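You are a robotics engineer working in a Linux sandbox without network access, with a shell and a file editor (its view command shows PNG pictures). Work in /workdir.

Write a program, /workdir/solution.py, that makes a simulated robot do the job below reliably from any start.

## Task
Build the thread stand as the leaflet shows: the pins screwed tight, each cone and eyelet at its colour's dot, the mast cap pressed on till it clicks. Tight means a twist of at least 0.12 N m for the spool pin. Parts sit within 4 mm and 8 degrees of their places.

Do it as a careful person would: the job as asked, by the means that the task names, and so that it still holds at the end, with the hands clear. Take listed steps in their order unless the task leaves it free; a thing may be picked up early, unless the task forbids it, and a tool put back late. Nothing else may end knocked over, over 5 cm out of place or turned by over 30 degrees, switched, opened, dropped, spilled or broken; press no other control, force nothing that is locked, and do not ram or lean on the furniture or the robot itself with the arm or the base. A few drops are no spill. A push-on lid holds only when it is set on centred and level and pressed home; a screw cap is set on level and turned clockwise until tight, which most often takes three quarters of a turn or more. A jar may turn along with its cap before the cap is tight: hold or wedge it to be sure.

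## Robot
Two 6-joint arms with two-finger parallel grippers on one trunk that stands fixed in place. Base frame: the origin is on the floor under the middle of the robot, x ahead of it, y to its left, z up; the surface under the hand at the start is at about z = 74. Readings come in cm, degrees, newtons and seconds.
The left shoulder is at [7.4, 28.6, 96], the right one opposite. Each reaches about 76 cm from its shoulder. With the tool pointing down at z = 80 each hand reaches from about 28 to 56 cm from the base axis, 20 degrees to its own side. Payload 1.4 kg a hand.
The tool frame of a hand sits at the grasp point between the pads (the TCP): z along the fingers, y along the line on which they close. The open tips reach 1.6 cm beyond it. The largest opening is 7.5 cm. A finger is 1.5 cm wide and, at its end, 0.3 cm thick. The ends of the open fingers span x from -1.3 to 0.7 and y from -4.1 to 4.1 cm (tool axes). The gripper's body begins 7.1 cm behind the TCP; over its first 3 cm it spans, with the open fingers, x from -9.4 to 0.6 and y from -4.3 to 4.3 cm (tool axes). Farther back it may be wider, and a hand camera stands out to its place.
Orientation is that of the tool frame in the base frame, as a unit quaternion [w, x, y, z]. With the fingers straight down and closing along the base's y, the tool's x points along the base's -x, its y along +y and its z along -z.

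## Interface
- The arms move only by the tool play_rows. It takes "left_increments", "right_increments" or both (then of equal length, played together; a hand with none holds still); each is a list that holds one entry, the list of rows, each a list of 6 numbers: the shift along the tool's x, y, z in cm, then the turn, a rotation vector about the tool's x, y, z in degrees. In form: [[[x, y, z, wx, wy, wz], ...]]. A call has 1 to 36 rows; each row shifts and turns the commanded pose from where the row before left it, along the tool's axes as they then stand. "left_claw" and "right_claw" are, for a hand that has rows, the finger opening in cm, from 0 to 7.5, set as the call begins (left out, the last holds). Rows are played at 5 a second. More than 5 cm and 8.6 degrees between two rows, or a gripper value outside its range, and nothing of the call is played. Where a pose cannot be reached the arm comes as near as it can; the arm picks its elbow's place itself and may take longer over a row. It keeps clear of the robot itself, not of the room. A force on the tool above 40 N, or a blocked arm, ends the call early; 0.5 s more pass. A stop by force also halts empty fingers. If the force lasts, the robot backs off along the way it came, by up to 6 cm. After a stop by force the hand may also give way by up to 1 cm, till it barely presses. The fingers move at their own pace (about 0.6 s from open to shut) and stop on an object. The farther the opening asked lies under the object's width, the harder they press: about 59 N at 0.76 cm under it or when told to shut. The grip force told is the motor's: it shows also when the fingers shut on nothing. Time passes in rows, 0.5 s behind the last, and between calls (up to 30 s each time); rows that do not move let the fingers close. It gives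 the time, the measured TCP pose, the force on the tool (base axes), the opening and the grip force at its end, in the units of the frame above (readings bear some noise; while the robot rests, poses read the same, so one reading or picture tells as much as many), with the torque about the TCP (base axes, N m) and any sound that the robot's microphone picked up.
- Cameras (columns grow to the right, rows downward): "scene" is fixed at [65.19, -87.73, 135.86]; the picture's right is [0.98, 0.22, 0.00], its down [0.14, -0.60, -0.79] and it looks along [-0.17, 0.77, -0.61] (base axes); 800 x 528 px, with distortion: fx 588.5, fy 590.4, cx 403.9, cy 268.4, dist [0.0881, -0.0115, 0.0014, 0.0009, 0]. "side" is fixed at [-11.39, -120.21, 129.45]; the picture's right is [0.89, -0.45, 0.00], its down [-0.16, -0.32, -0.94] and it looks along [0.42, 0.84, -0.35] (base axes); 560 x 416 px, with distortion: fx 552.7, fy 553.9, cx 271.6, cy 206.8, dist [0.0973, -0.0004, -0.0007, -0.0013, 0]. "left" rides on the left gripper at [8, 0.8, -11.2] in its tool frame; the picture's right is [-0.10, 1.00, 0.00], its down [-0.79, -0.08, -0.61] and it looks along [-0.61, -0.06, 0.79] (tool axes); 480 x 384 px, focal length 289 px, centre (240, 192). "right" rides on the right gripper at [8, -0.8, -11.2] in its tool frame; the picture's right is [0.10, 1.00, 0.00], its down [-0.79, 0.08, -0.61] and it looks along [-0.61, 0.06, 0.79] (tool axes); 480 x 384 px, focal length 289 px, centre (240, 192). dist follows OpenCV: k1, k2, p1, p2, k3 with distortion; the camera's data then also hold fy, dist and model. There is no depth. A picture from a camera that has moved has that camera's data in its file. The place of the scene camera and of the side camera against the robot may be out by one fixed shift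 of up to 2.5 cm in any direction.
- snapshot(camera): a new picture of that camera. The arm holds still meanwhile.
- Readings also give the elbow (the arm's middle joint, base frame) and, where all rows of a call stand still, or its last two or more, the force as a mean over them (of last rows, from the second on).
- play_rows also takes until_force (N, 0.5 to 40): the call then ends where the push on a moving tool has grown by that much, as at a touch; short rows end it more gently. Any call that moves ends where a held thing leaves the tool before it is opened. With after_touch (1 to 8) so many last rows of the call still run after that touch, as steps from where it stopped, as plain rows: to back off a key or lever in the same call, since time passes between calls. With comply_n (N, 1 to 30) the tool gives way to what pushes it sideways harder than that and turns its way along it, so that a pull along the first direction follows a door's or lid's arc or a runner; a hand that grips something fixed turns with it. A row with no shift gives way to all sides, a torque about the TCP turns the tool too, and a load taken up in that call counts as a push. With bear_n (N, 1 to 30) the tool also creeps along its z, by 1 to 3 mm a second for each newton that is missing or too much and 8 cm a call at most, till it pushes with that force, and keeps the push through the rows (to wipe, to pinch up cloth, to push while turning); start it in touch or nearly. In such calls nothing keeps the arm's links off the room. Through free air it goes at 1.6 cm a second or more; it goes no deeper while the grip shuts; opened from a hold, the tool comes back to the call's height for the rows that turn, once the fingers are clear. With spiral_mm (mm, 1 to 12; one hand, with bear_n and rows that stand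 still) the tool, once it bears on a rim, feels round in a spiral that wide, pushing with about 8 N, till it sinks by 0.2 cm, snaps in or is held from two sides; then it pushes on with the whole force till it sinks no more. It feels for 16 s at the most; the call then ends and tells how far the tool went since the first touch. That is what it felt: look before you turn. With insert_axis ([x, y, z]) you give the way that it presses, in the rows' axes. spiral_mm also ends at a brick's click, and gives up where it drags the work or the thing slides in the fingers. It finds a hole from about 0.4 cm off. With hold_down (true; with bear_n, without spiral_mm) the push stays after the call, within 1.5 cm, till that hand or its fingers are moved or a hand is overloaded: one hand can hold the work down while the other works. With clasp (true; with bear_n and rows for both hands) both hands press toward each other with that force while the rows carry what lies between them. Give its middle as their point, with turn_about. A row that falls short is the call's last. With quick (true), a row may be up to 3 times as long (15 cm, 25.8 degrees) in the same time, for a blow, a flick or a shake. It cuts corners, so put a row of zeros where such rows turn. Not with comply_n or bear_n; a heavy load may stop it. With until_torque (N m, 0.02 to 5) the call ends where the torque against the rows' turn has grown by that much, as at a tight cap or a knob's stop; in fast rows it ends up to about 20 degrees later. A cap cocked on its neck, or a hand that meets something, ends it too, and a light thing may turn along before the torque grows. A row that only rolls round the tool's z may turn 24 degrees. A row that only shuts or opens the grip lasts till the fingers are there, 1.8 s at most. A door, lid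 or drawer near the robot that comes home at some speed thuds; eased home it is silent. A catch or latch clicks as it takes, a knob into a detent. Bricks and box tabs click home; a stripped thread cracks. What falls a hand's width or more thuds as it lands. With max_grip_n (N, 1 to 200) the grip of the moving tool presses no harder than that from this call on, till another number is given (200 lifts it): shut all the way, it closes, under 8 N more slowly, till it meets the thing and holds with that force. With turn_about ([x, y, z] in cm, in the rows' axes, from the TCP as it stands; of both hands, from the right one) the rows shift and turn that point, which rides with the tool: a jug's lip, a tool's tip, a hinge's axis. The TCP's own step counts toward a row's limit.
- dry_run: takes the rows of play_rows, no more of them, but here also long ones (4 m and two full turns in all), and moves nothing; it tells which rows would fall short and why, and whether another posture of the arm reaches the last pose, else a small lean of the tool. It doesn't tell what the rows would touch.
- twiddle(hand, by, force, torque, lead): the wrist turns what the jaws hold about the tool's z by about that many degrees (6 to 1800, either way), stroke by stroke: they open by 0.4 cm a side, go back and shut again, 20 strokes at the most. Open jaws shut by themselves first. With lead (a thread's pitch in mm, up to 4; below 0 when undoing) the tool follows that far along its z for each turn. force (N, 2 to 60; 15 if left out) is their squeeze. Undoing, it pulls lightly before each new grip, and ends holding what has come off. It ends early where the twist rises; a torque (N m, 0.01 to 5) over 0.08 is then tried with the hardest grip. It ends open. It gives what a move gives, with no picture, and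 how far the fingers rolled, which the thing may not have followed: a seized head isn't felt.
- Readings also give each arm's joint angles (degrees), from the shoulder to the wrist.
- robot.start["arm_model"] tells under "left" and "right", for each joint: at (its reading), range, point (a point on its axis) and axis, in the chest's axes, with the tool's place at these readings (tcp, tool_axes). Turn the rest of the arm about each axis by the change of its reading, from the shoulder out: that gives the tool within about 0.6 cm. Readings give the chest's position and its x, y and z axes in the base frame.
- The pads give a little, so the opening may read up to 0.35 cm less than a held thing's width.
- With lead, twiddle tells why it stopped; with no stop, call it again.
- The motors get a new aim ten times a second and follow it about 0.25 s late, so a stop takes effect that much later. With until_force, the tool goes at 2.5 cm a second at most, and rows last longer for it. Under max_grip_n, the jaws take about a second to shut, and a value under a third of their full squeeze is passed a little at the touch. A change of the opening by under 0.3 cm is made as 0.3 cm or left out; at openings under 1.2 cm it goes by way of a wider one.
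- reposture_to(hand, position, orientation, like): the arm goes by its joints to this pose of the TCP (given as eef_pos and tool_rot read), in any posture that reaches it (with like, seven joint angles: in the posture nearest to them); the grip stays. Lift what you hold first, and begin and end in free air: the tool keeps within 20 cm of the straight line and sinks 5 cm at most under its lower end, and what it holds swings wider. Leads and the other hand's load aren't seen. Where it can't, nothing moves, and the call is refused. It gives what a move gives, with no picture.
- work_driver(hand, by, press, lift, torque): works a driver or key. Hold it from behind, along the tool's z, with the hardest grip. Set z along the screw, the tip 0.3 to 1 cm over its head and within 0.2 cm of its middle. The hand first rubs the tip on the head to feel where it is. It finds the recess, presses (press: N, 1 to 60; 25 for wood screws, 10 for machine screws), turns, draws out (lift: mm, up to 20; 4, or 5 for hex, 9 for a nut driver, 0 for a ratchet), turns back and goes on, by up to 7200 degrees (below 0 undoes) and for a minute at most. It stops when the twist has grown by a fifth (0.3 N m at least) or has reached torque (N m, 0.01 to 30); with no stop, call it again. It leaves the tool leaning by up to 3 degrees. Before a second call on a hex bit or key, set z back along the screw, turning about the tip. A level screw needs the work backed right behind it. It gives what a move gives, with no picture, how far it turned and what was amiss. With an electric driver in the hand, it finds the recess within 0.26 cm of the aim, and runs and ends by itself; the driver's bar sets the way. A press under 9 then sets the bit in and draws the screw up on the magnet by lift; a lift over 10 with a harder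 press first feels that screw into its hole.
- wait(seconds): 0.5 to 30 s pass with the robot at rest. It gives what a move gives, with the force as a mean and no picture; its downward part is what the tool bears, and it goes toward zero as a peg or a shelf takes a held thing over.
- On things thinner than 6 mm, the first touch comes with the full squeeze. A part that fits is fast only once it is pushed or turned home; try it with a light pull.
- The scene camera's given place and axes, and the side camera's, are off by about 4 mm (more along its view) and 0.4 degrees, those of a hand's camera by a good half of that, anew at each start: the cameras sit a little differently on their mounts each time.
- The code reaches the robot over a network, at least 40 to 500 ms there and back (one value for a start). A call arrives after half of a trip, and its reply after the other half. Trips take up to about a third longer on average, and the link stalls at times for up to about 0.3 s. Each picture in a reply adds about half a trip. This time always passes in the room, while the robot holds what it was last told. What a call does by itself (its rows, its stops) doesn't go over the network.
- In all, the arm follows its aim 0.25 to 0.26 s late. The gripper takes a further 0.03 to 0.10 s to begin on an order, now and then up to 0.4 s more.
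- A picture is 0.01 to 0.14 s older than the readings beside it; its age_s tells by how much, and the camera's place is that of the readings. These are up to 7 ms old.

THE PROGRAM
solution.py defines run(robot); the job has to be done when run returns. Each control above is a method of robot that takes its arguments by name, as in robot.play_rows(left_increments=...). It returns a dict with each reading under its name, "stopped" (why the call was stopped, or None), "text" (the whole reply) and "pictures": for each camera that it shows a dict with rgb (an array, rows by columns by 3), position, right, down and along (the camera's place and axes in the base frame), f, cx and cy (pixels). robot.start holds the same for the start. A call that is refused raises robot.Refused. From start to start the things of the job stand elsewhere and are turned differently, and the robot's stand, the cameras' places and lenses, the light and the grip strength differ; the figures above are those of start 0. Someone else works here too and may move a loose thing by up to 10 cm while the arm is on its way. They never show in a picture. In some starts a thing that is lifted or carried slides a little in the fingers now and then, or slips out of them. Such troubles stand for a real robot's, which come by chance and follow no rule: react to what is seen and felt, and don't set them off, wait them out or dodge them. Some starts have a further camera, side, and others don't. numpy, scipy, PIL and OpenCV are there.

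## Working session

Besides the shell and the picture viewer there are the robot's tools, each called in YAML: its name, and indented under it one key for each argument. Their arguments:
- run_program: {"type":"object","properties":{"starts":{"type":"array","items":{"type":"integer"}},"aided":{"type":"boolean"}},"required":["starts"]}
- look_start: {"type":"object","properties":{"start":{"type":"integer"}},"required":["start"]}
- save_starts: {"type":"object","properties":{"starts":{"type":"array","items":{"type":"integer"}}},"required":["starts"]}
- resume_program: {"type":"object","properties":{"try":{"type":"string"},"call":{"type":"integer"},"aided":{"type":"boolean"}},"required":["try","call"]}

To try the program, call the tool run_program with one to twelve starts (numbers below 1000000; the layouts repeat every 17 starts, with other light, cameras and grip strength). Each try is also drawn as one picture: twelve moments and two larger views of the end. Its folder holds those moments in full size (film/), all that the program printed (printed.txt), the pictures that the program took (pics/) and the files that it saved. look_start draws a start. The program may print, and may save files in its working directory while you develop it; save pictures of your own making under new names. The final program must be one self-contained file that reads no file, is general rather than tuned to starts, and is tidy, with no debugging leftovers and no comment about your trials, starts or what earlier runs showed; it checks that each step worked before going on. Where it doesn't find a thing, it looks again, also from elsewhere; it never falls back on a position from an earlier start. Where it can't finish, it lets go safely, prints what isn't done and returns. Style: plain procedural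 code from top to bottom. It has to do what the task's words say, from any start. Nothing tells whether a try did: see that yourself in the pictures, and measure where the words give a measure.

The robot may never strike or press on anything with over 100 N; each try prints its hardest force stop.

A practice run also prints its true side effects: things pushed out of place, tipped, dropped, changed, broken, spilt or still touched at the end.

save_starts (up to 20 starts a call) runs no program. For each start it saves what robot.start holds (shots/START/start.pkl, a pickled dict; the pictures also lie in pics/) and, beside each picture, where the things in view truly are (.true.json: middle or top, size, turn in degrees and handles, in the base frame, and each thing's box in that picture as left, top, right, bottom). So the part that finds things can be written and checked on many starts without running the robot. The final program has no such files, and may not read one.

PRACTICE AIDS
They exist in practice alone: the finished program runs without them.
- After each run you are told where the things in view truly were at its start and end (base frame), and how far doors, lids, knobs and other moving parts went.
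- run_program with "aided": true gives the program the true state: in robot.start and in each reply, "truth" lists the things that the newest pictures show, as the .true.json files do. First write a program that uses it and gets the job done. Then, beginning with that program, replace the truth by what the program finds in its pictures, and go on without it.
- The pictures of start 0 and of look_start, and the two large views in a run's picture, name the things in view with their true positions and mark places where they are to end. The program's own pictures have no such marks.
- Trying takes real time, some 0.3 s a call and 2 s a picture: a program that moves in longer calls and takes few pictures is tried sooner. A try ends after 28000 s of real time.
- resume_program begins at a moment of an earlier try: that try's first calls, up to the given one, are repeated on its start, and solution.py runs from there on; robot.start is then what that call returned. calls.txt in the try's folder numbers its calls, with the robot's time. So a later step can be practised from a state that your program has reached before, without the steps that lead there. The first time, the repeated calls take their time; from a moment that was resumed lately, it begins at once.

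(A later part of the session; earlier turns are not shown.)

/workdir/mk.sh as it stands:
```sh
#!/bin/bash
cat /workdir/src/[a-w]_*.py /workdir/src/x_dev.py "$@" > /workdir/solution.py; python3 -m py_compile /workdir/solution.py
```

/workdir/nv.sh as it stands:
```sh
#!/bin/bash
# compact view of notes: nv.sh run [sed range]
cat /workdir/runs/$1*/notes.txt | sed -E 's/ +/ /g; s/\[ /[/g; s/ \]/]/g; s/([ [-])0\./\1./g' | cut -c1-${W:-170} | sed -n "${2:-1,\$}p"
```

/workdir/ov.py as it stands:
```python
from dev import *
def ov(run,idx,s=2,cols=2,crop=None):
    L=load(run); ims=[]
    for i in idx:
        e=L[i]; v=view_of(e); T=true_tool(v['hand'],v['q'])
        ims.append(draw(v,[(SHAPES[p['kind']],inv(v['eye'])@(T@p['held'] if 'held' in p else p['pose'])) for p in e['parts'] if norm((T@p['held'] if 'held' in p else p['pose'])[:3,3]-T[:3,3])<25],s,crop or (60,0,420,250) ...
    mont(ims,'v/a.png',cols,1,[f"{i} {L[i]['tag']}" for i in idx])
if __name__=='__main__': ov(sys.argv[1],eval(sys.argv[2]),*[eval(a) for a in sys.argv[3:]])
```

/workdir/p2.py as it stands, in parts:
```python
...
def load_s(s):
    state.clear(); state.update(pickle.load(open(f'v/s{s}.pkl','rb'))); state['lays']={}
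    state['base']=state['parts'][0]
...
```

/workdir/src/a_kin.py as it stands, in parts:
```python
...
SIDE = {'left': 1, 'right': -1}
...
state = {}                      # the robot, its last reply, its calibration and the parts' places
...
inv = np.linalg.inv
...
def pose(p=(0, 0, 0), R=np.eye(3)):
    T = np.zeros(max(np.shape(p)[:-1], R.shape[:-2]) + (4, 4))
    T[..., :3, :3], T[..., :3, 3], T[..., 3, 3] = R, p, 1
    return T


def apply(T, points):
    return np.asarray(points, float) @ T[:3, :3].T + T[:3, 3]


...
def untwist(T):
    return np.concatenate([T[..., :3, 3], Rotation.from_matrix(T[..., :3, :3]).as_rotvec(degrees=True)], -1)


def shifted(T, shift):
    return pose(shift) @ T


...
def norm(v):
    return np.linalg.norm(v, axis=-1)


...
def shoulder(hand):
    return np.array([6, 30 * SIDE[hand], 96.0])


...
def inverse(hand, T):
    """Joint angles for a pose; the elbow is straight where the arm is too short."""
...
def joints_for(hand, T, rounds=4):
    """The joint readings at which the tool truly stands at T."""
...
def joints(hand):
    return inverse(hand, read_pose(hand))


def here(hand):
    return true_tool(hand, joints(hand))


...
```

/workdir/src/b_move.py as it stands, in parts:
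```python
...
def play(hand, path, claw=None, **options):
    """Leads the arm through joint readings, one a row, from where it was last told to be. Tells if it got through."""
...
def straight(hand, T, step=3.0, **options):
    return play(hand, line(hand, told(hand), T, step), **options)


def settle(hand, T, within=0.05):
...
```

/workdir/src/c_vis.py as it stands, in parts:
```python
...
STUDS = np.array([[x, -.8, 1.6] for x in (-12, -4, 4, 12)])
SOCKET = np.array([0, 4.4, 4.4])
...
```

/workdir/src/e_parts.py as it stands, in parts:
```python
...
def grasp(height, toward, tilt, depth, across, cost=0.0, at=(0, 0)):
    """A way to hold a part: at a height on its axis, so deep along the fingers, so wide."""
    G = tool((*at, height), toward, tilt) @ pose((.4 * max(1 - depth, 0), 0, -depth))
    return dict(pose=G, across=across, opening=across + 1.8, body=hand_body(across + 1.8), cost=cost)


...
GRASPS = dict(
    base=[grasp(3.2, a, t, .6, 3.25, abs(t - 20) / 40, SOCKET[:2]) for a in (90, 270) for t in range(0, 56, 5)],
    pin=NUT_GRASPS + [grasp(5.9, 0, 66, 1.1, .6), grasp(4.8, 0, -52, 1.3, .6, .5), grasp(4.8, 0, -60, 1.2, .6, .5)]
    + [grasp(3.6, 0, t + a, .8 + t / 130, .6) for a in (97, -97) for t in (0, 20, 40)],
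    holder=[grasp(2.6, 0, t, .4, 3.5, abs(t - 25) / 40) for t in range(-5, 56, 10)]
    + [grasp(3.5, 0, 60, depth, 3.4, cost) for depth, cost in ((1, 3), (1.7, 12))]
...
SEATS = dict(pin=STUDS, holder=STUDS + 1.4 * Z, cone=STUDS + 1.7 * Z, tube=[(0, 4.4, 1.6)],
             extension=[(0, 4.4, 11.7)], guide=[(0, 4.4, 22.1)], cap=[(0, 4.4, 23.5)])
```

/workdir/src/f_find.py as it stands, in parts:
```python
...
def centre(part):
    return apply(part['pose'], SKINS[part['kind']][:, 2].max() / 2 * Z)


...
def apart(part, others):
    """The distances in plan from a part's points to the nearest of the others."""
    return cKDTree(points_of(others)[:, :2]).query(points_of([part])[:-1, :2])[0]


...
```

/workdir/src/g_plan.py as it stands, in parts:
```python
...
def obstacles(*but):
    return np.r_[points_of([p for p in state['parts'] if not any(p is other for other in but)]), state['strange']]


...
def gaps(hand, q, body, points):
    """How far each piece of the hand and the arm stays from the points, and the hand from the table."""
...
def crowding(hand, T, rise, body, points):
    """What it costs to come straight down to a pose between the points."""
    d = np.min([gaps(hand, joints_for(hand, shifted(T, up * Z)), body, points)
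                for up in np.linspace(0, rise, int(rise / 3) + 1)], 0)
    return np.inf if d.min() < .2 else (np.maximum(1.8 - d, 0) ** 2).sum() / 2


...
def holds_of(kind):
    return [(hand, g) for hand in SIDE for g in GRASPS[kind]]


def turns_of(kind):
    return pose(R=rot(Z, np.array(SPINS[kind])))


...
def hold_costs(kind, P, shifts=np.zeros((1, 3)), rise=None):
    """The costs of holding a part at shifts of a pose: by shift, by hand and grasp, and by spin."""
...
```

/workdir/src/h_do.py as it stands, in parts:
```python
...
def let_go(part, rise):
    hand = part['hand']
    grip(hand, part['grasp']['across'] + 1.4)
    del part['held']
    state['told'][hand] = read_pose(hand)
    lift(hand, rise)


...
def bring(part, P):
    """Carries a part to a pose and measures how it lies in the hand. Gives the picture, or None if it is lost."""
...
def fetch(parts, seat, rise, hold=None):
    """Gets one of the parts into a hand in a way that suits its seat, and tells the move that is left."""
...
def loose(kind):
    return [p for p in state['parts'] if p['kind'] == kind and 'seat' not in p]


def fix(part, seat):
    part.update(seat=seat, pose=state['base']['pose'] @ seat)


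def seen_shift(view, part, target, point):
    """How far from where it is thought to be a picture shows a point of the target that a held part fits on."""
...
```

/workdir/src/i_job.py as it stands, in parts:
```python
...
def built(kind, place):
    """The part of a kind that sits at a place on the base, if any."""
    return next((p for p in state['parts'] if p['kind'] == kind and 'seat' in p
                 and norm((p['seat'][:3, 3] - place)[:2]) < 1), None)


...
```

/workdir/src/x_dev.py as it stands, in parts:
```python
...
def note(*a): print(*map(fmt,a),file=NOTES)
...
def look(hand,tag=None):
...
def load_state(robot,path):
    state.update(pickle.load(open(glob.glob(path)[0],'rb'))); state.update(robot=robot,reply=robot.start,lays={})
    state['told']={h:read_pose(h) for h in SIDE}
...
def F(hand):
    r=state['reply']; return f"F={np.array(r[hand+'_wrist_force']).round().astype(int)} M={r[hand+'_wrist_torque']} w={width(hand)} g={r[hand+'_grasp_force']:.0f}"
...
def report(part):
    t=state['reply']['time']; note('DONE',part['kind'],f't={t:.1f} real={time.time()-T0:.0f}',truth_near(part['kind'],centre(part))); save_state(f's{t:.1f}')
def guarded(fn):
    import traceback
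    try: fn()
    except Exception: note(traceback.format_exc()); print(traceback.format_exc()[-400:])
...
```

View /workdir/v/a.png

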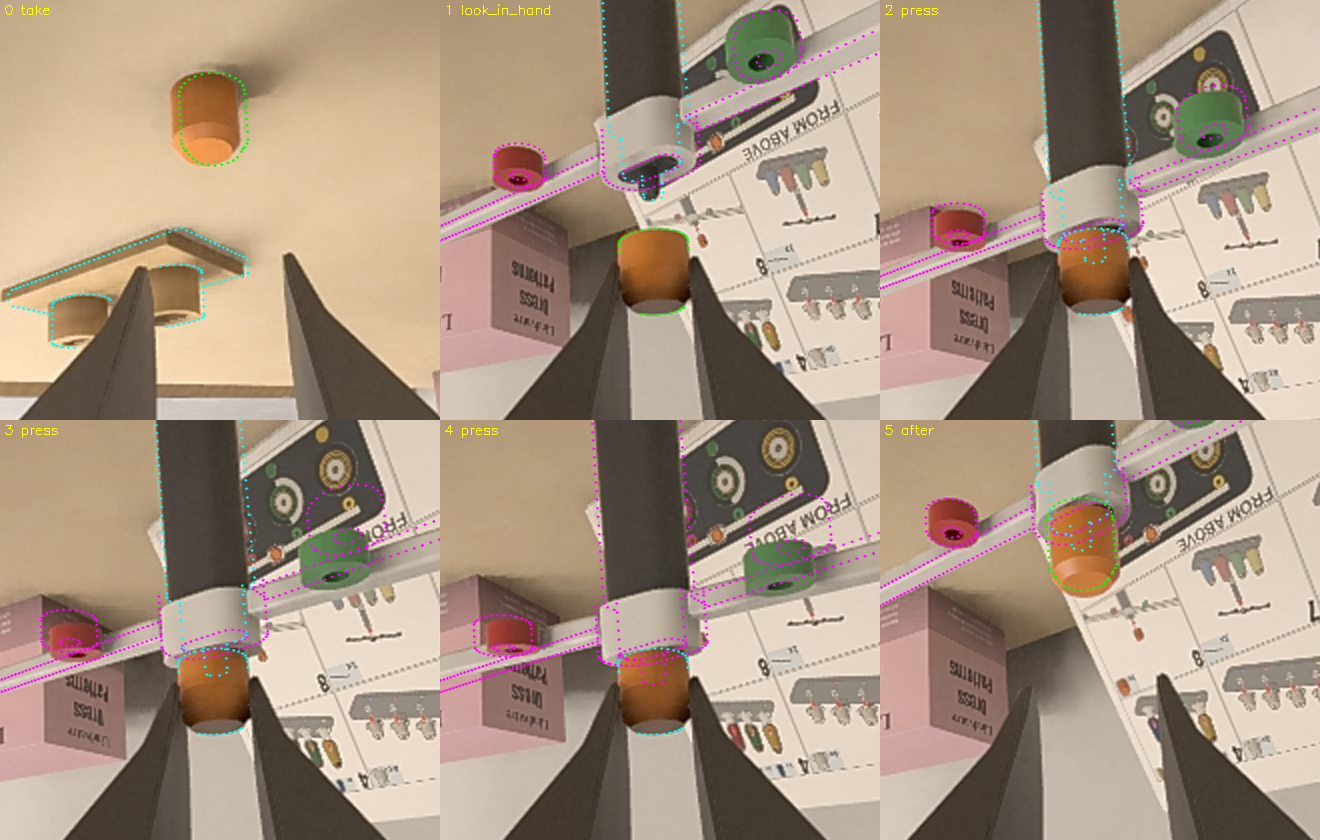

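```bash
cd /workdir
cat > src/t21.py <<'E'
def run(robot):
    load_state(robot,'/workdir/runs/029_start32/s1732.0.pkl'); state['base']=state['parts'][0]
    def job():
        kind='cap'; place=SEATS[kind][0]; seat=pose(place); entry=.8
        move = fetch(loose(kind), state['base']['pose'] @ seat, 2.5)
        part, hand, P = move['part'], move['hand'], move['place']
        view = bring(part, shifted(P, 2 * Z))
        P = shifted(P, seen_shift(view, part, built('extension',place), P[:3, 3] + entry * Z))
        T=P@inv(part['held']); settle(hand,shifted(T,1.3*Z)); straight(hand,shifted(T,.2*Z),step=.3)
        for k in range(24):
            z=(here(hand)-T)[2,3]; q=inverse(hand,state['told'][hand])+joints_for(hand,shifted(T,(z-.35)*Z))-joints(hand)
            play(hand,[q]); note(k,untwist(inv(pose(T[:3,3]))@here(hand)@inv(T)@pose(T[:3,3])),(q-joints(hand)).round(1),F(hand)[:-12])
            if state['reply'][hand+'_wrist_force'][2]>30: break
        note(joints(hand)); look(hand,'press')
        straight(hand,T,step=.5)
        let_go(part,4); fix(part,seat); look(hand,'after'); report(part)
    guarded(job)
E
./mk.sh src/t21.py
```

```text
(no output)
```

resume_program:
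  try: "029_start32"
  call: 806

```text
start 32: the program ran to its end; ended at 1784 s after 45 calls; force stops 0; side effects: none; picture: runs/031_start32/film.png
truly, at the start (base frame, cm): thread stand base middle [47.2, 0.0, 76.2], turned -91.0 degrees; cone holder middle [61.5, -10.2, 76.2], turned -152.0 degrees; thread cone middle [57.4, -45.2, 79.5], turned 27.0 degrees; cone holder middle [28.7, 16.1, 76.2], turned 18.0 degrees; thread cone middle [45.6, -37.9, 79.5], turned -11.0 degrees; cone holder middle [42.3, 48.1, 76.2], turned 10.0 degrees; thread cone middle [72.4, -28.5, 79.5], turned 56.0 degrees; cone holder middle [54.6, 32.9, 76.2], turned 2.0 degrees; thread cone middle [41.5, -23.0, 79.5], turned 24.0 degrees; mast tube middle [33.2, -34.0, 81.0], turned -119.0 degrees; mast extension middle [30.2, -39.6, 81.1], turned -119.0 degrees; thread guide middle [31.7, -1.7, 74.7], turned -63.0 degrees; spool pin middle [49.5, 21.3, 74.7], turned 157.0 degrees; spool pin middle [38.9, 22.5, 74.7], turned -146.0 degrees; spool pin middle [29.5, 22.9, 78.0], turned -109.0 degrees; spool pin middle [37.4, 31.0, 74.7], turned 50.0 degrees
truly, at the end (base frame, cm): thread stand base middle [47.9, -0.3, 76.2], turned -89.0 degrees; cone holder middle [47.2, -12.2, 79.2], turned -154.0 degrees; thread cone middle [46.8, 11.8, 82.8], turned 75.0 degrees; cone holder middle [47.1, -4.3, 79.2], turned -13.0 degrees; thread cone middle [46.9, 3.8, 82.8], turned 65.0 degrees; cone holder middle [46.8, 11.8, 79.2], turned -48.0 degrees; thread cone middle [47.1, -4.3, 82.8], turned 86.0 degrees; cone holder middle [47.0, 3.8, 79.2], turned -29.0 degrees; thread cone middle [47.2, -12.2, 82.8], turned 37.0 degrees; mast tube middle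 [52.2, -0.2, 81.8], turned -89.0 degrees; mast extension middle [52.3, -0.2, 92.0], turned -89.0 degrees; thread guide middle [51.8, -0.2, 96.8], turned -89.0 degrees; spool pin middle [46.8, 11.7, 79.6], turned 56.0 degrees; spool pin middle [47.0, 3.7, 79.6], turned -48.0 degrees; spool pin middle [47.1, -4.3, 79.6], turned 60.0 degrees; mast cap middle [52.3, -0.2, 98.5], turned -31.0 degrees
```

```bash
cd /workdir && W=220 ./nv.sh 031
```

```text
move 3.53 True [29.93 -21.48 74.72] [52.3 -.25 97.5] 1.00 [-.77 1.83]
 [0 take t=1737]
take cap left [-.25 -.06 .03 . -. -.] .95 .70
 down [.18 -.03 .21] F=[-2 4 2] M=[.0, -.02, .01] w=3.6 g=0
 shut F=[-1 3 2] M=[.06, .06, .04] w=1.75 g=54
 [1 look_in_hand t=1751]
 held [-.03 -.01 -.01 .08 .26 -.01] 1.00
 target [-.01 -.1 .03] .39 [.01 -.1 .02] .94
0 [.28 -.14 .21 -.8 -1.07 .1] [.1 .2 -.2 1.6 . .2] F=[5 -4 5] M=[.02, .1, -.01]
1 [.11 -.07 .14 -.07 -.4 -.32] [. .1 .3 1.5 -. -.2] F=[-4 4 1] M=[-.03, .02, .02]
2 [.25 -.1 .09 -.35 -.7 -.15] [-. .2 .6 2. -.1 -.4] F=[-4 3 2] M=[.05, -.04, -.02]
3 [.29 -.18 .04 -.57 -1.03 .16] [. .4 .3 3.2 .1 -.3] F=[6 -3 9] M=[.04, .08, .03]
4 [.31 -.17 .01 -.49 -1.01 .33] [.1 .5 .3 4.2 .5 -.1] F=[4 -2 9] M=[.05, .07, -.03]
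5 [.18 -.07 -.05 -.42 -.65 .09] [.1 .7 .2 4.8 .6 -.] F=[1 -1 9] M=[.06, .05, .01]
6 [.16 -.1 -.12 -.15 -.39 -.11] [.1 .6 .9 4.7 .6 -.2] F=[-4 3 8] M=[.02, -.04, .02]
7 [.29 -.19 -.2 -.53 -.89 .18] [.1 .6 .9 5.7 .8 -.] F=[-5 4 8] M=[.0, -.06, -.06]
8 [.26 -.13 -.21 -.46 -.79 .07] [.1 .7 1.1 6.3 .9 -.] F=[3 -1 14] M=[.06, -.05, .03]
9 [.24 -.15 -.28 -.5 -.67 -.08] [.1 .8 1.2 6.9 .8 -.1] F=[2 -2 15] M=[.03, .0, .03]
10 [.21 -.15 -.37 -.39 -.7 -.04] [.1 .9 1.3 7.6 .8 -.1] F=[-3 2 13] M=[.0, -.11, .06]
11 [.29 -.1 -.43 -.53 -.77 -.07] [-. 1. 1.3 8.4 .7 -.3] F=[-4 2 15] M=[.03, -.13, .07]
12 [.27 -.18 -.49 -.5 -.79 .17] [. 1. 1.5 9.1 .9 -.1] F=[-3 2 16] M=[-.08, -.11, -.03]
13 [.12 -.04 -.65 -.25 -.59 .01] [. 1.3 1.1 9.8 1. -.2] F=[0 0 18] M=[-.01, -.05, .05]
14 [.15 -.19 -.74 -.49 -.67 -.08] [.1 1.5 1. 10.6 .9 -.2] F=[1 0 19] M=[-.04, -.06, -.03]
 !! 1769.20 {'heard': 'snap'}
15 [.12 .01 -.85 -.06 -.19 -.23] [-. 1.4 1.7 10.3 .8 -.4] F=[-1 0 23] M=[.17, .1, .0]
16 [.1 -.06 -1.14 .1 -.31 -.02] [. 1.3 1.9 10.4 1. -.6] F=[-4 2 20] M=[.04, -.04, -.01]
17 [.08 -.01 -1.26 -.22 -.48 .] [. 1.6 1.7 10.8 1. -.6] F=[-3 2 21] M=[.16, -.15, .02]
18 [.08 -.06 -1.45 -.11 -.63 -.06] [.1 1.9 1.2 11.5 1.3 -.8] F=[0 0 24] M=[.15, .07, -.04]
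19 [.24 -.08 -1.57 -.21 -.71 .16] [.1 1.9 1.4 12.1 1.6 -.8] F=[-4 4 23] M=[.03, -.1, -.01]
20 [.25 -.04 -1.61 -.54 -.66 .02] [-.1 2.1 1.3 12.8 1.4 -.8] F=[-4 3 24] M=[.1, -.1, .05]
21 [.31 -.24 -1.67 -.67 -.88 -.13] [-.1 2.1 1.4 13.8 1.3 -.9] F=[0 1 28] M=[.06, -.02, -.02]
22 [.28 -.17 -1.68 -.77 -.97 .09] [-.1 2.5 1.1 15. 1.2 -.8] F=[3 0 29] M=[.06, -.04, .01]
23 [.23 -.24 -1.71 -.46 -.8 .07] [-. 2.5 1.3 15.7 1.4 -.7] F=[1 2 29] M=[-.04, -.09, -.01]
[-33.77 35.64 64.6 37.76 -1.68 -2.31]
 [2 press t=1776]
 [3 after t=1783]
DONE cap t=1783.4 real=180 None
```

```bash
cd /workdir && python3 ov.py 031 "[1,2,3]" 2.6 3 "(160,40,320,200)"
```

```text
(no output)
```

View /workdir/v/a.png

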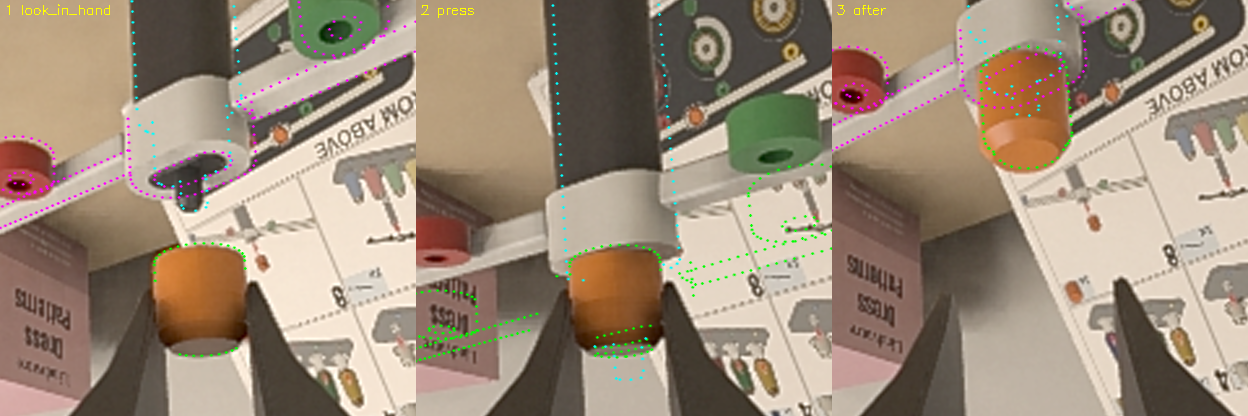

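```bash
cd /workdir
cat > p3.py <<'E'
from p2 import *
GRASPS['base']=[grasp(3.4+t/200, a, t, 1, w, abs(t - 20) / 40, SOCKET[:2]) for a,w in ((90,3.25),(270,3.25),(0,2.3),(180,2.3)) for t in range(0, 66, 5)]
for s in range(17,34):
    load_s(s); B=state['base']['pose']
    r=lambda p: np.minimum(*(norm(apply(B,p)[...,:2]-shoulder(h)[:2]) for h in SIDE))
    print(s%17,r(STUDS).round(1),r(SOCKET).round(1),end=' ')
    if r(STUDS).max()>60 or r(SOCKET)>57:
        c=hold_costs('base',B,rise=2.5)[0,:,0]; H=holds_of('base')
        for k in np.argsort(c)[:3]:
            h,g=H[k]; T=B@g['pose']; print(f"| {h[0]} {g['across']} t={np.degrees(np.arccos(-T[2,2])):.0f} c={c[k]:.1f} cr={crowding(h,T,3,g['body'],obstacles(state['base'])):.1f} q2={joints_for(h,T)[2]:.0f}",end=' ')
        print('\n     ',[(p['kind'][:3],centre(p)[:2].round().tolist()) for p in state['parts'][1:] if apart(p,[state['base']]).min()<16],end='')
    print()
load_s(25)
for p in loose('cone'): print(p['colour'],centre(p),hold_costs('cone',p['pose']).min())
print(state['strange'][norm(state['strange'][:,:2]-[70,-45])<20][::12].round())
E
python3 p3.py
```

```text
0 [49.6 53.7 58.7 64.1] 52.1 | r 3.25 t=20 c=0.7 cr=0.0 q2=60 | r 3.25 t=25 c=0.7 cr=0.0 q2=69 | r 3.25 t=30 c=0.8 cr=0.0 q2=76 
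      [('gui', [35.0, -19.0]), ('con', [58.0, -43.0]), ('con', [62.0, -34.0]), ('cap', [46.0, -32.0]), ('rac', [36.0, -43.0]), ('pin', [52.0, 12.0]), ('pin', [42.0, -8.0])]
1 [55.9 55.2 55.8 57.4] 50.2 
2 [53.1 53.3 51.2 50.3] 57.1 | r 3.25 t=30 c=0.7 cr=0.0 q2=69 | r 3.25 t=35 c=0.7 cr=0.0 q2=78 | r 3.25 t=25 c=0.8 cr=0.0 q2=57 
      [('gui', [35.0, -9.0]), ('con', [52.0, -32.0]), ('con', [70.0, -35.0]), ('hol', [49.0, 21.0]), ('hol', [37.0, 21.0]), ('hol', [61.0, 24.0]), ('cap', [41.0, -3.0]), ('pin', [29.0, 10.0])]
3 [61.  65.3 63.5 62.3] 69.5 | r 3.25 t=60 c=1.7 cr=0.8 q2=54 | r 3.25 t=55 c=2.1 cr=0.0 q2=44 | l 3.25 t=0 c=inf cr=0.0 q2=0 
      [('gui', [43.0, -1.0]), ('con', [50.0, -17.0]), ('con', [62.0, -27.0]), ('con', [70.0, -26.0]), ('hol', [64.0, 22.0]), ('pin', [49.0, 11.0]), ('pin', [47.0, 20.0])]
4 [46.9 50.7 54.1 51. ] 57.3 | l 3.25 t=35 c=1.2 cr=0.0 q2=61 | l 3.25 t=40 c=1.2 cr=0.0 q2=69 | r 3.25 t=40 c=1.3 cr=0.0 q2=59 
      [('gui', [37.0, -14.0]), ('con', [53.0, -26.0]), ('con', [62.0, -22.0]), ('hol', [63.0, 30.0]), ('hol', [54.0, 37.0]), ('cap', [43.0, -22.0]), ('pin', [38.0, 19.0]), ('pin', [44.0, 29.0]), ('pin', [29.0, 22.0])]
5 [53.1 57.2 54.6 52.2] 60.9 | r 3.25 t=45 c=1.2 cr=0.0 q2=65 | r 3.25 t=50 c=1.3 cr=0.0 q2=73 | r 3.25 t=40 c=1.3 cr=0.0 q2=54 
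      [('gui', [40.0, -4.0]), ('con', [48.0, -29.0]), ('con', [61.0, -28.0]), ('hol', [53.0, 25.0]), ('hol', [70.0, 6.0]), ('cap', [40.0, -25.0]), ('rac', [38.0, -34.0]), ('pin', [44.0, 26.0]), ('pin', [38.0, 24.0]), ('pin', [41.0, 14.0])]
6 [58.5 59.5 56.2 53.9] 62.5 | r 3.25 t=45 c=1.2 cr=0.0 q2=63 | r 3.25 t=50 c=1.3 cr=0.0 q2=72 | r 3.25 t=40 c=1.4 cr=0.0 q2=53 
      [('gui', [40.0, -12.0]), ('con', [52.0, -30.0]), ('con', [59.0, -29.0]), ('con', [70.0, -32.0]), ('hol', [45.0, 7.0]), ('cap', [48.0, -19.0]), ('rac', [43.0, -36.0]), ('pin', [55.0, 18.0]), ('pin', [48.0, 25.0]), ('tub', [42.0, -32.0])]
7 [49.5 49.2 44.9 41.7] 51.4 
8 [46.1 48.7 52.4 57. ] 45.9 
9 [54.5 51.6 48.6 46.7] 54.8 
10 [54.  51.3 47.4 44.5] 53.8 
11 [54.3 51.8 49.1 47.7] 55.2 
12 [62.7 54.7 46.7 38.7] 51.1 | r 2.3 t=20 c=0.4 cr=0.0 q2=73 | r 2.3 t=25 c=0.4 cr=0.0 q2=82 | r 2.3 t=30 c=0.5 cr=0.0 q2=90 
      [('gui', [29.0, 0.0]), ('con', [44.0, -30.0]), ('con', [66.0, -29.0]), ('hol', [55.0, 14.0]), ('hol', [68.0, 13.0]), ('cap', [37.0, -29.0]), ('rac', [33.0, -39.0]), ('tub', [33.0, -36.0])]
13 [54.8 51.1 48.4 46.8] 54.5 
14 [48.5 50.6 53.8 57.7] 47.4 
15 [44.6 48.2 48.  44. ] 54.6 
16 [49.  43.4 38.8 35.3] 45.3 
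red [ 60.52 -41.3   79.5 ] 0.27204108
blue [ 47.85 -47.79  79.5 ] 0.20800361
green [ 61.27 -51.02  79.5 ] 0.41031083
yellow [ 75.07 -45.    79.5 ] 1.7381959
[[ 68. -56.  76.]
 [ 71. -56.  79.]
 [ 73. -57.  79.]
 [ 74. -32.  76.]
 [ 75. -55.  77.]
 [ 76. -60.  77.]
 [ 76. -30.  80.]
 [ 77. -37.  76.]
 [ 78. -60.  78.]
 [ 78. -30.  83.]
 [ 79. -37.  77.]
 [ 80. -60.  79.]
 [ 80. -33.  83.]
 [ 81. -55.  78.]
 [ 81. -29.  88.]
 [ 82. -37.  79.]
 [ 83. -56.  82.]
 [ 83. -35.  82.]
 [ 84. -53.  80.]
 [ 84. -31.  89.]
 [ 85. -38.  78.]
 [ 86. -51.  80.]
 [ 87. -54.  85.]
 [ 87. -36.  82.]
 [ 88. -39.  78.]
 [ 89. -41.  76.]]
```

```bash
cd /workdir && cat > p4.py <<'E'
from p2 import *
load_s(25); p=[p for p in loose('cone') if p['colour']=='yellow'][0]
c=hold_costs('cone',p['pose'])[0]; H=holds_of('cone'); tu=turns_of('cone')
for i in np.argsort(c.ravel())[:6]:
    k,sp=np.unravel_index(i,c.shape); h,g=H[k]; T=p['pose']@tu[sp]@g['pose']
    for pts in (obstacles(p),obstacles(p)[:-len(state['strange'])]): print(h,round(c[k,sp],1),np.degrees(np.arccos(-T[2,2])).round(),gaps(h,joints_for(h,T),g['body'],pts).round(1))
E
python3 p4.py; python3 - <<'E'
import cv2
a=cv2.imread('/workdir/shots/8/pics/000_scene.png'); cv2.imwrite('/workdir/v/a.png',a)
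E
```

```text
right 1.7 65.0 [ 3.   4.5  5.1  4.9  3.   3.8  5.1  3.3 -1.1 -0.2  2.7  6.4 10.  12.1  2.4]
right 1.7 65.0 [ 3.   5.4  6.1  8.5  3.   3.8  6.   3.3 -1.1 -0.2  2.7  6.4 10.  12.1  2.4]
right 2.0 65.0 [ 2.1  5.   5.9  5.   4.1  4.4  5.   2.7 -0.3 -1.1  3.2  6.7  8.8 10.9  2.4]
right 2.0 65.0 [ 2.1  5.   5.9  7.9  4.7  5.4  7.4  2.7 -0.3 -1.1  3.2  6.7  8.8 10.9  2.4]
right 2.7 65.0 [ 2.4  3.8  4.2  4.8  4.3  3.2  5.1  3.1  0.3 -0.4  3.3  6.8 10.3 12.7  2.4]
right 2.7 65.0 [ 2.4  5.8  6.1  8.   4.3  3.2  5.1  3.1  0.3 -0.4  3.3  6.8 10.3 12.7  2.4]
right inf 50.0 [2.3 1.6 5.1 5.3 1.1 0.9 1.4 3.5 5.6 9.6 5.1 7.7 8.9 9.3 6.2]
right inf 50.0 [2.3 1.6 5.1 5.3 1.1 0.9 1.4 3.5 5.6 9.6 5.1 7.7 8.9 9.3 6.2]
right inf 50.0 [ 2.4  1.5  4.   3.6  1.3  1.2  2.3  3.5  6.1  9.4  5.4  8.1  9.3 10.5  6. ]
right inf 50.0 [ 2.4  1.5  4.   3.6  1.3  1.2  2.3  3.5  6.1  9.4  5.4  8.1  9.3 10.5  6. ]
right inf 50.0 [ 1.9  1.5  4.6  3.   1.   1.   1.3  2.7  7.3  7.9  6.   8.8 10.  11.5  5.8]
right inf 50.0 [ 1.9  1.5  4.6  3.   1.   1.   1.3  2.7  7.3  7.9  6.   8.8 10.  11.5  5.8]
```

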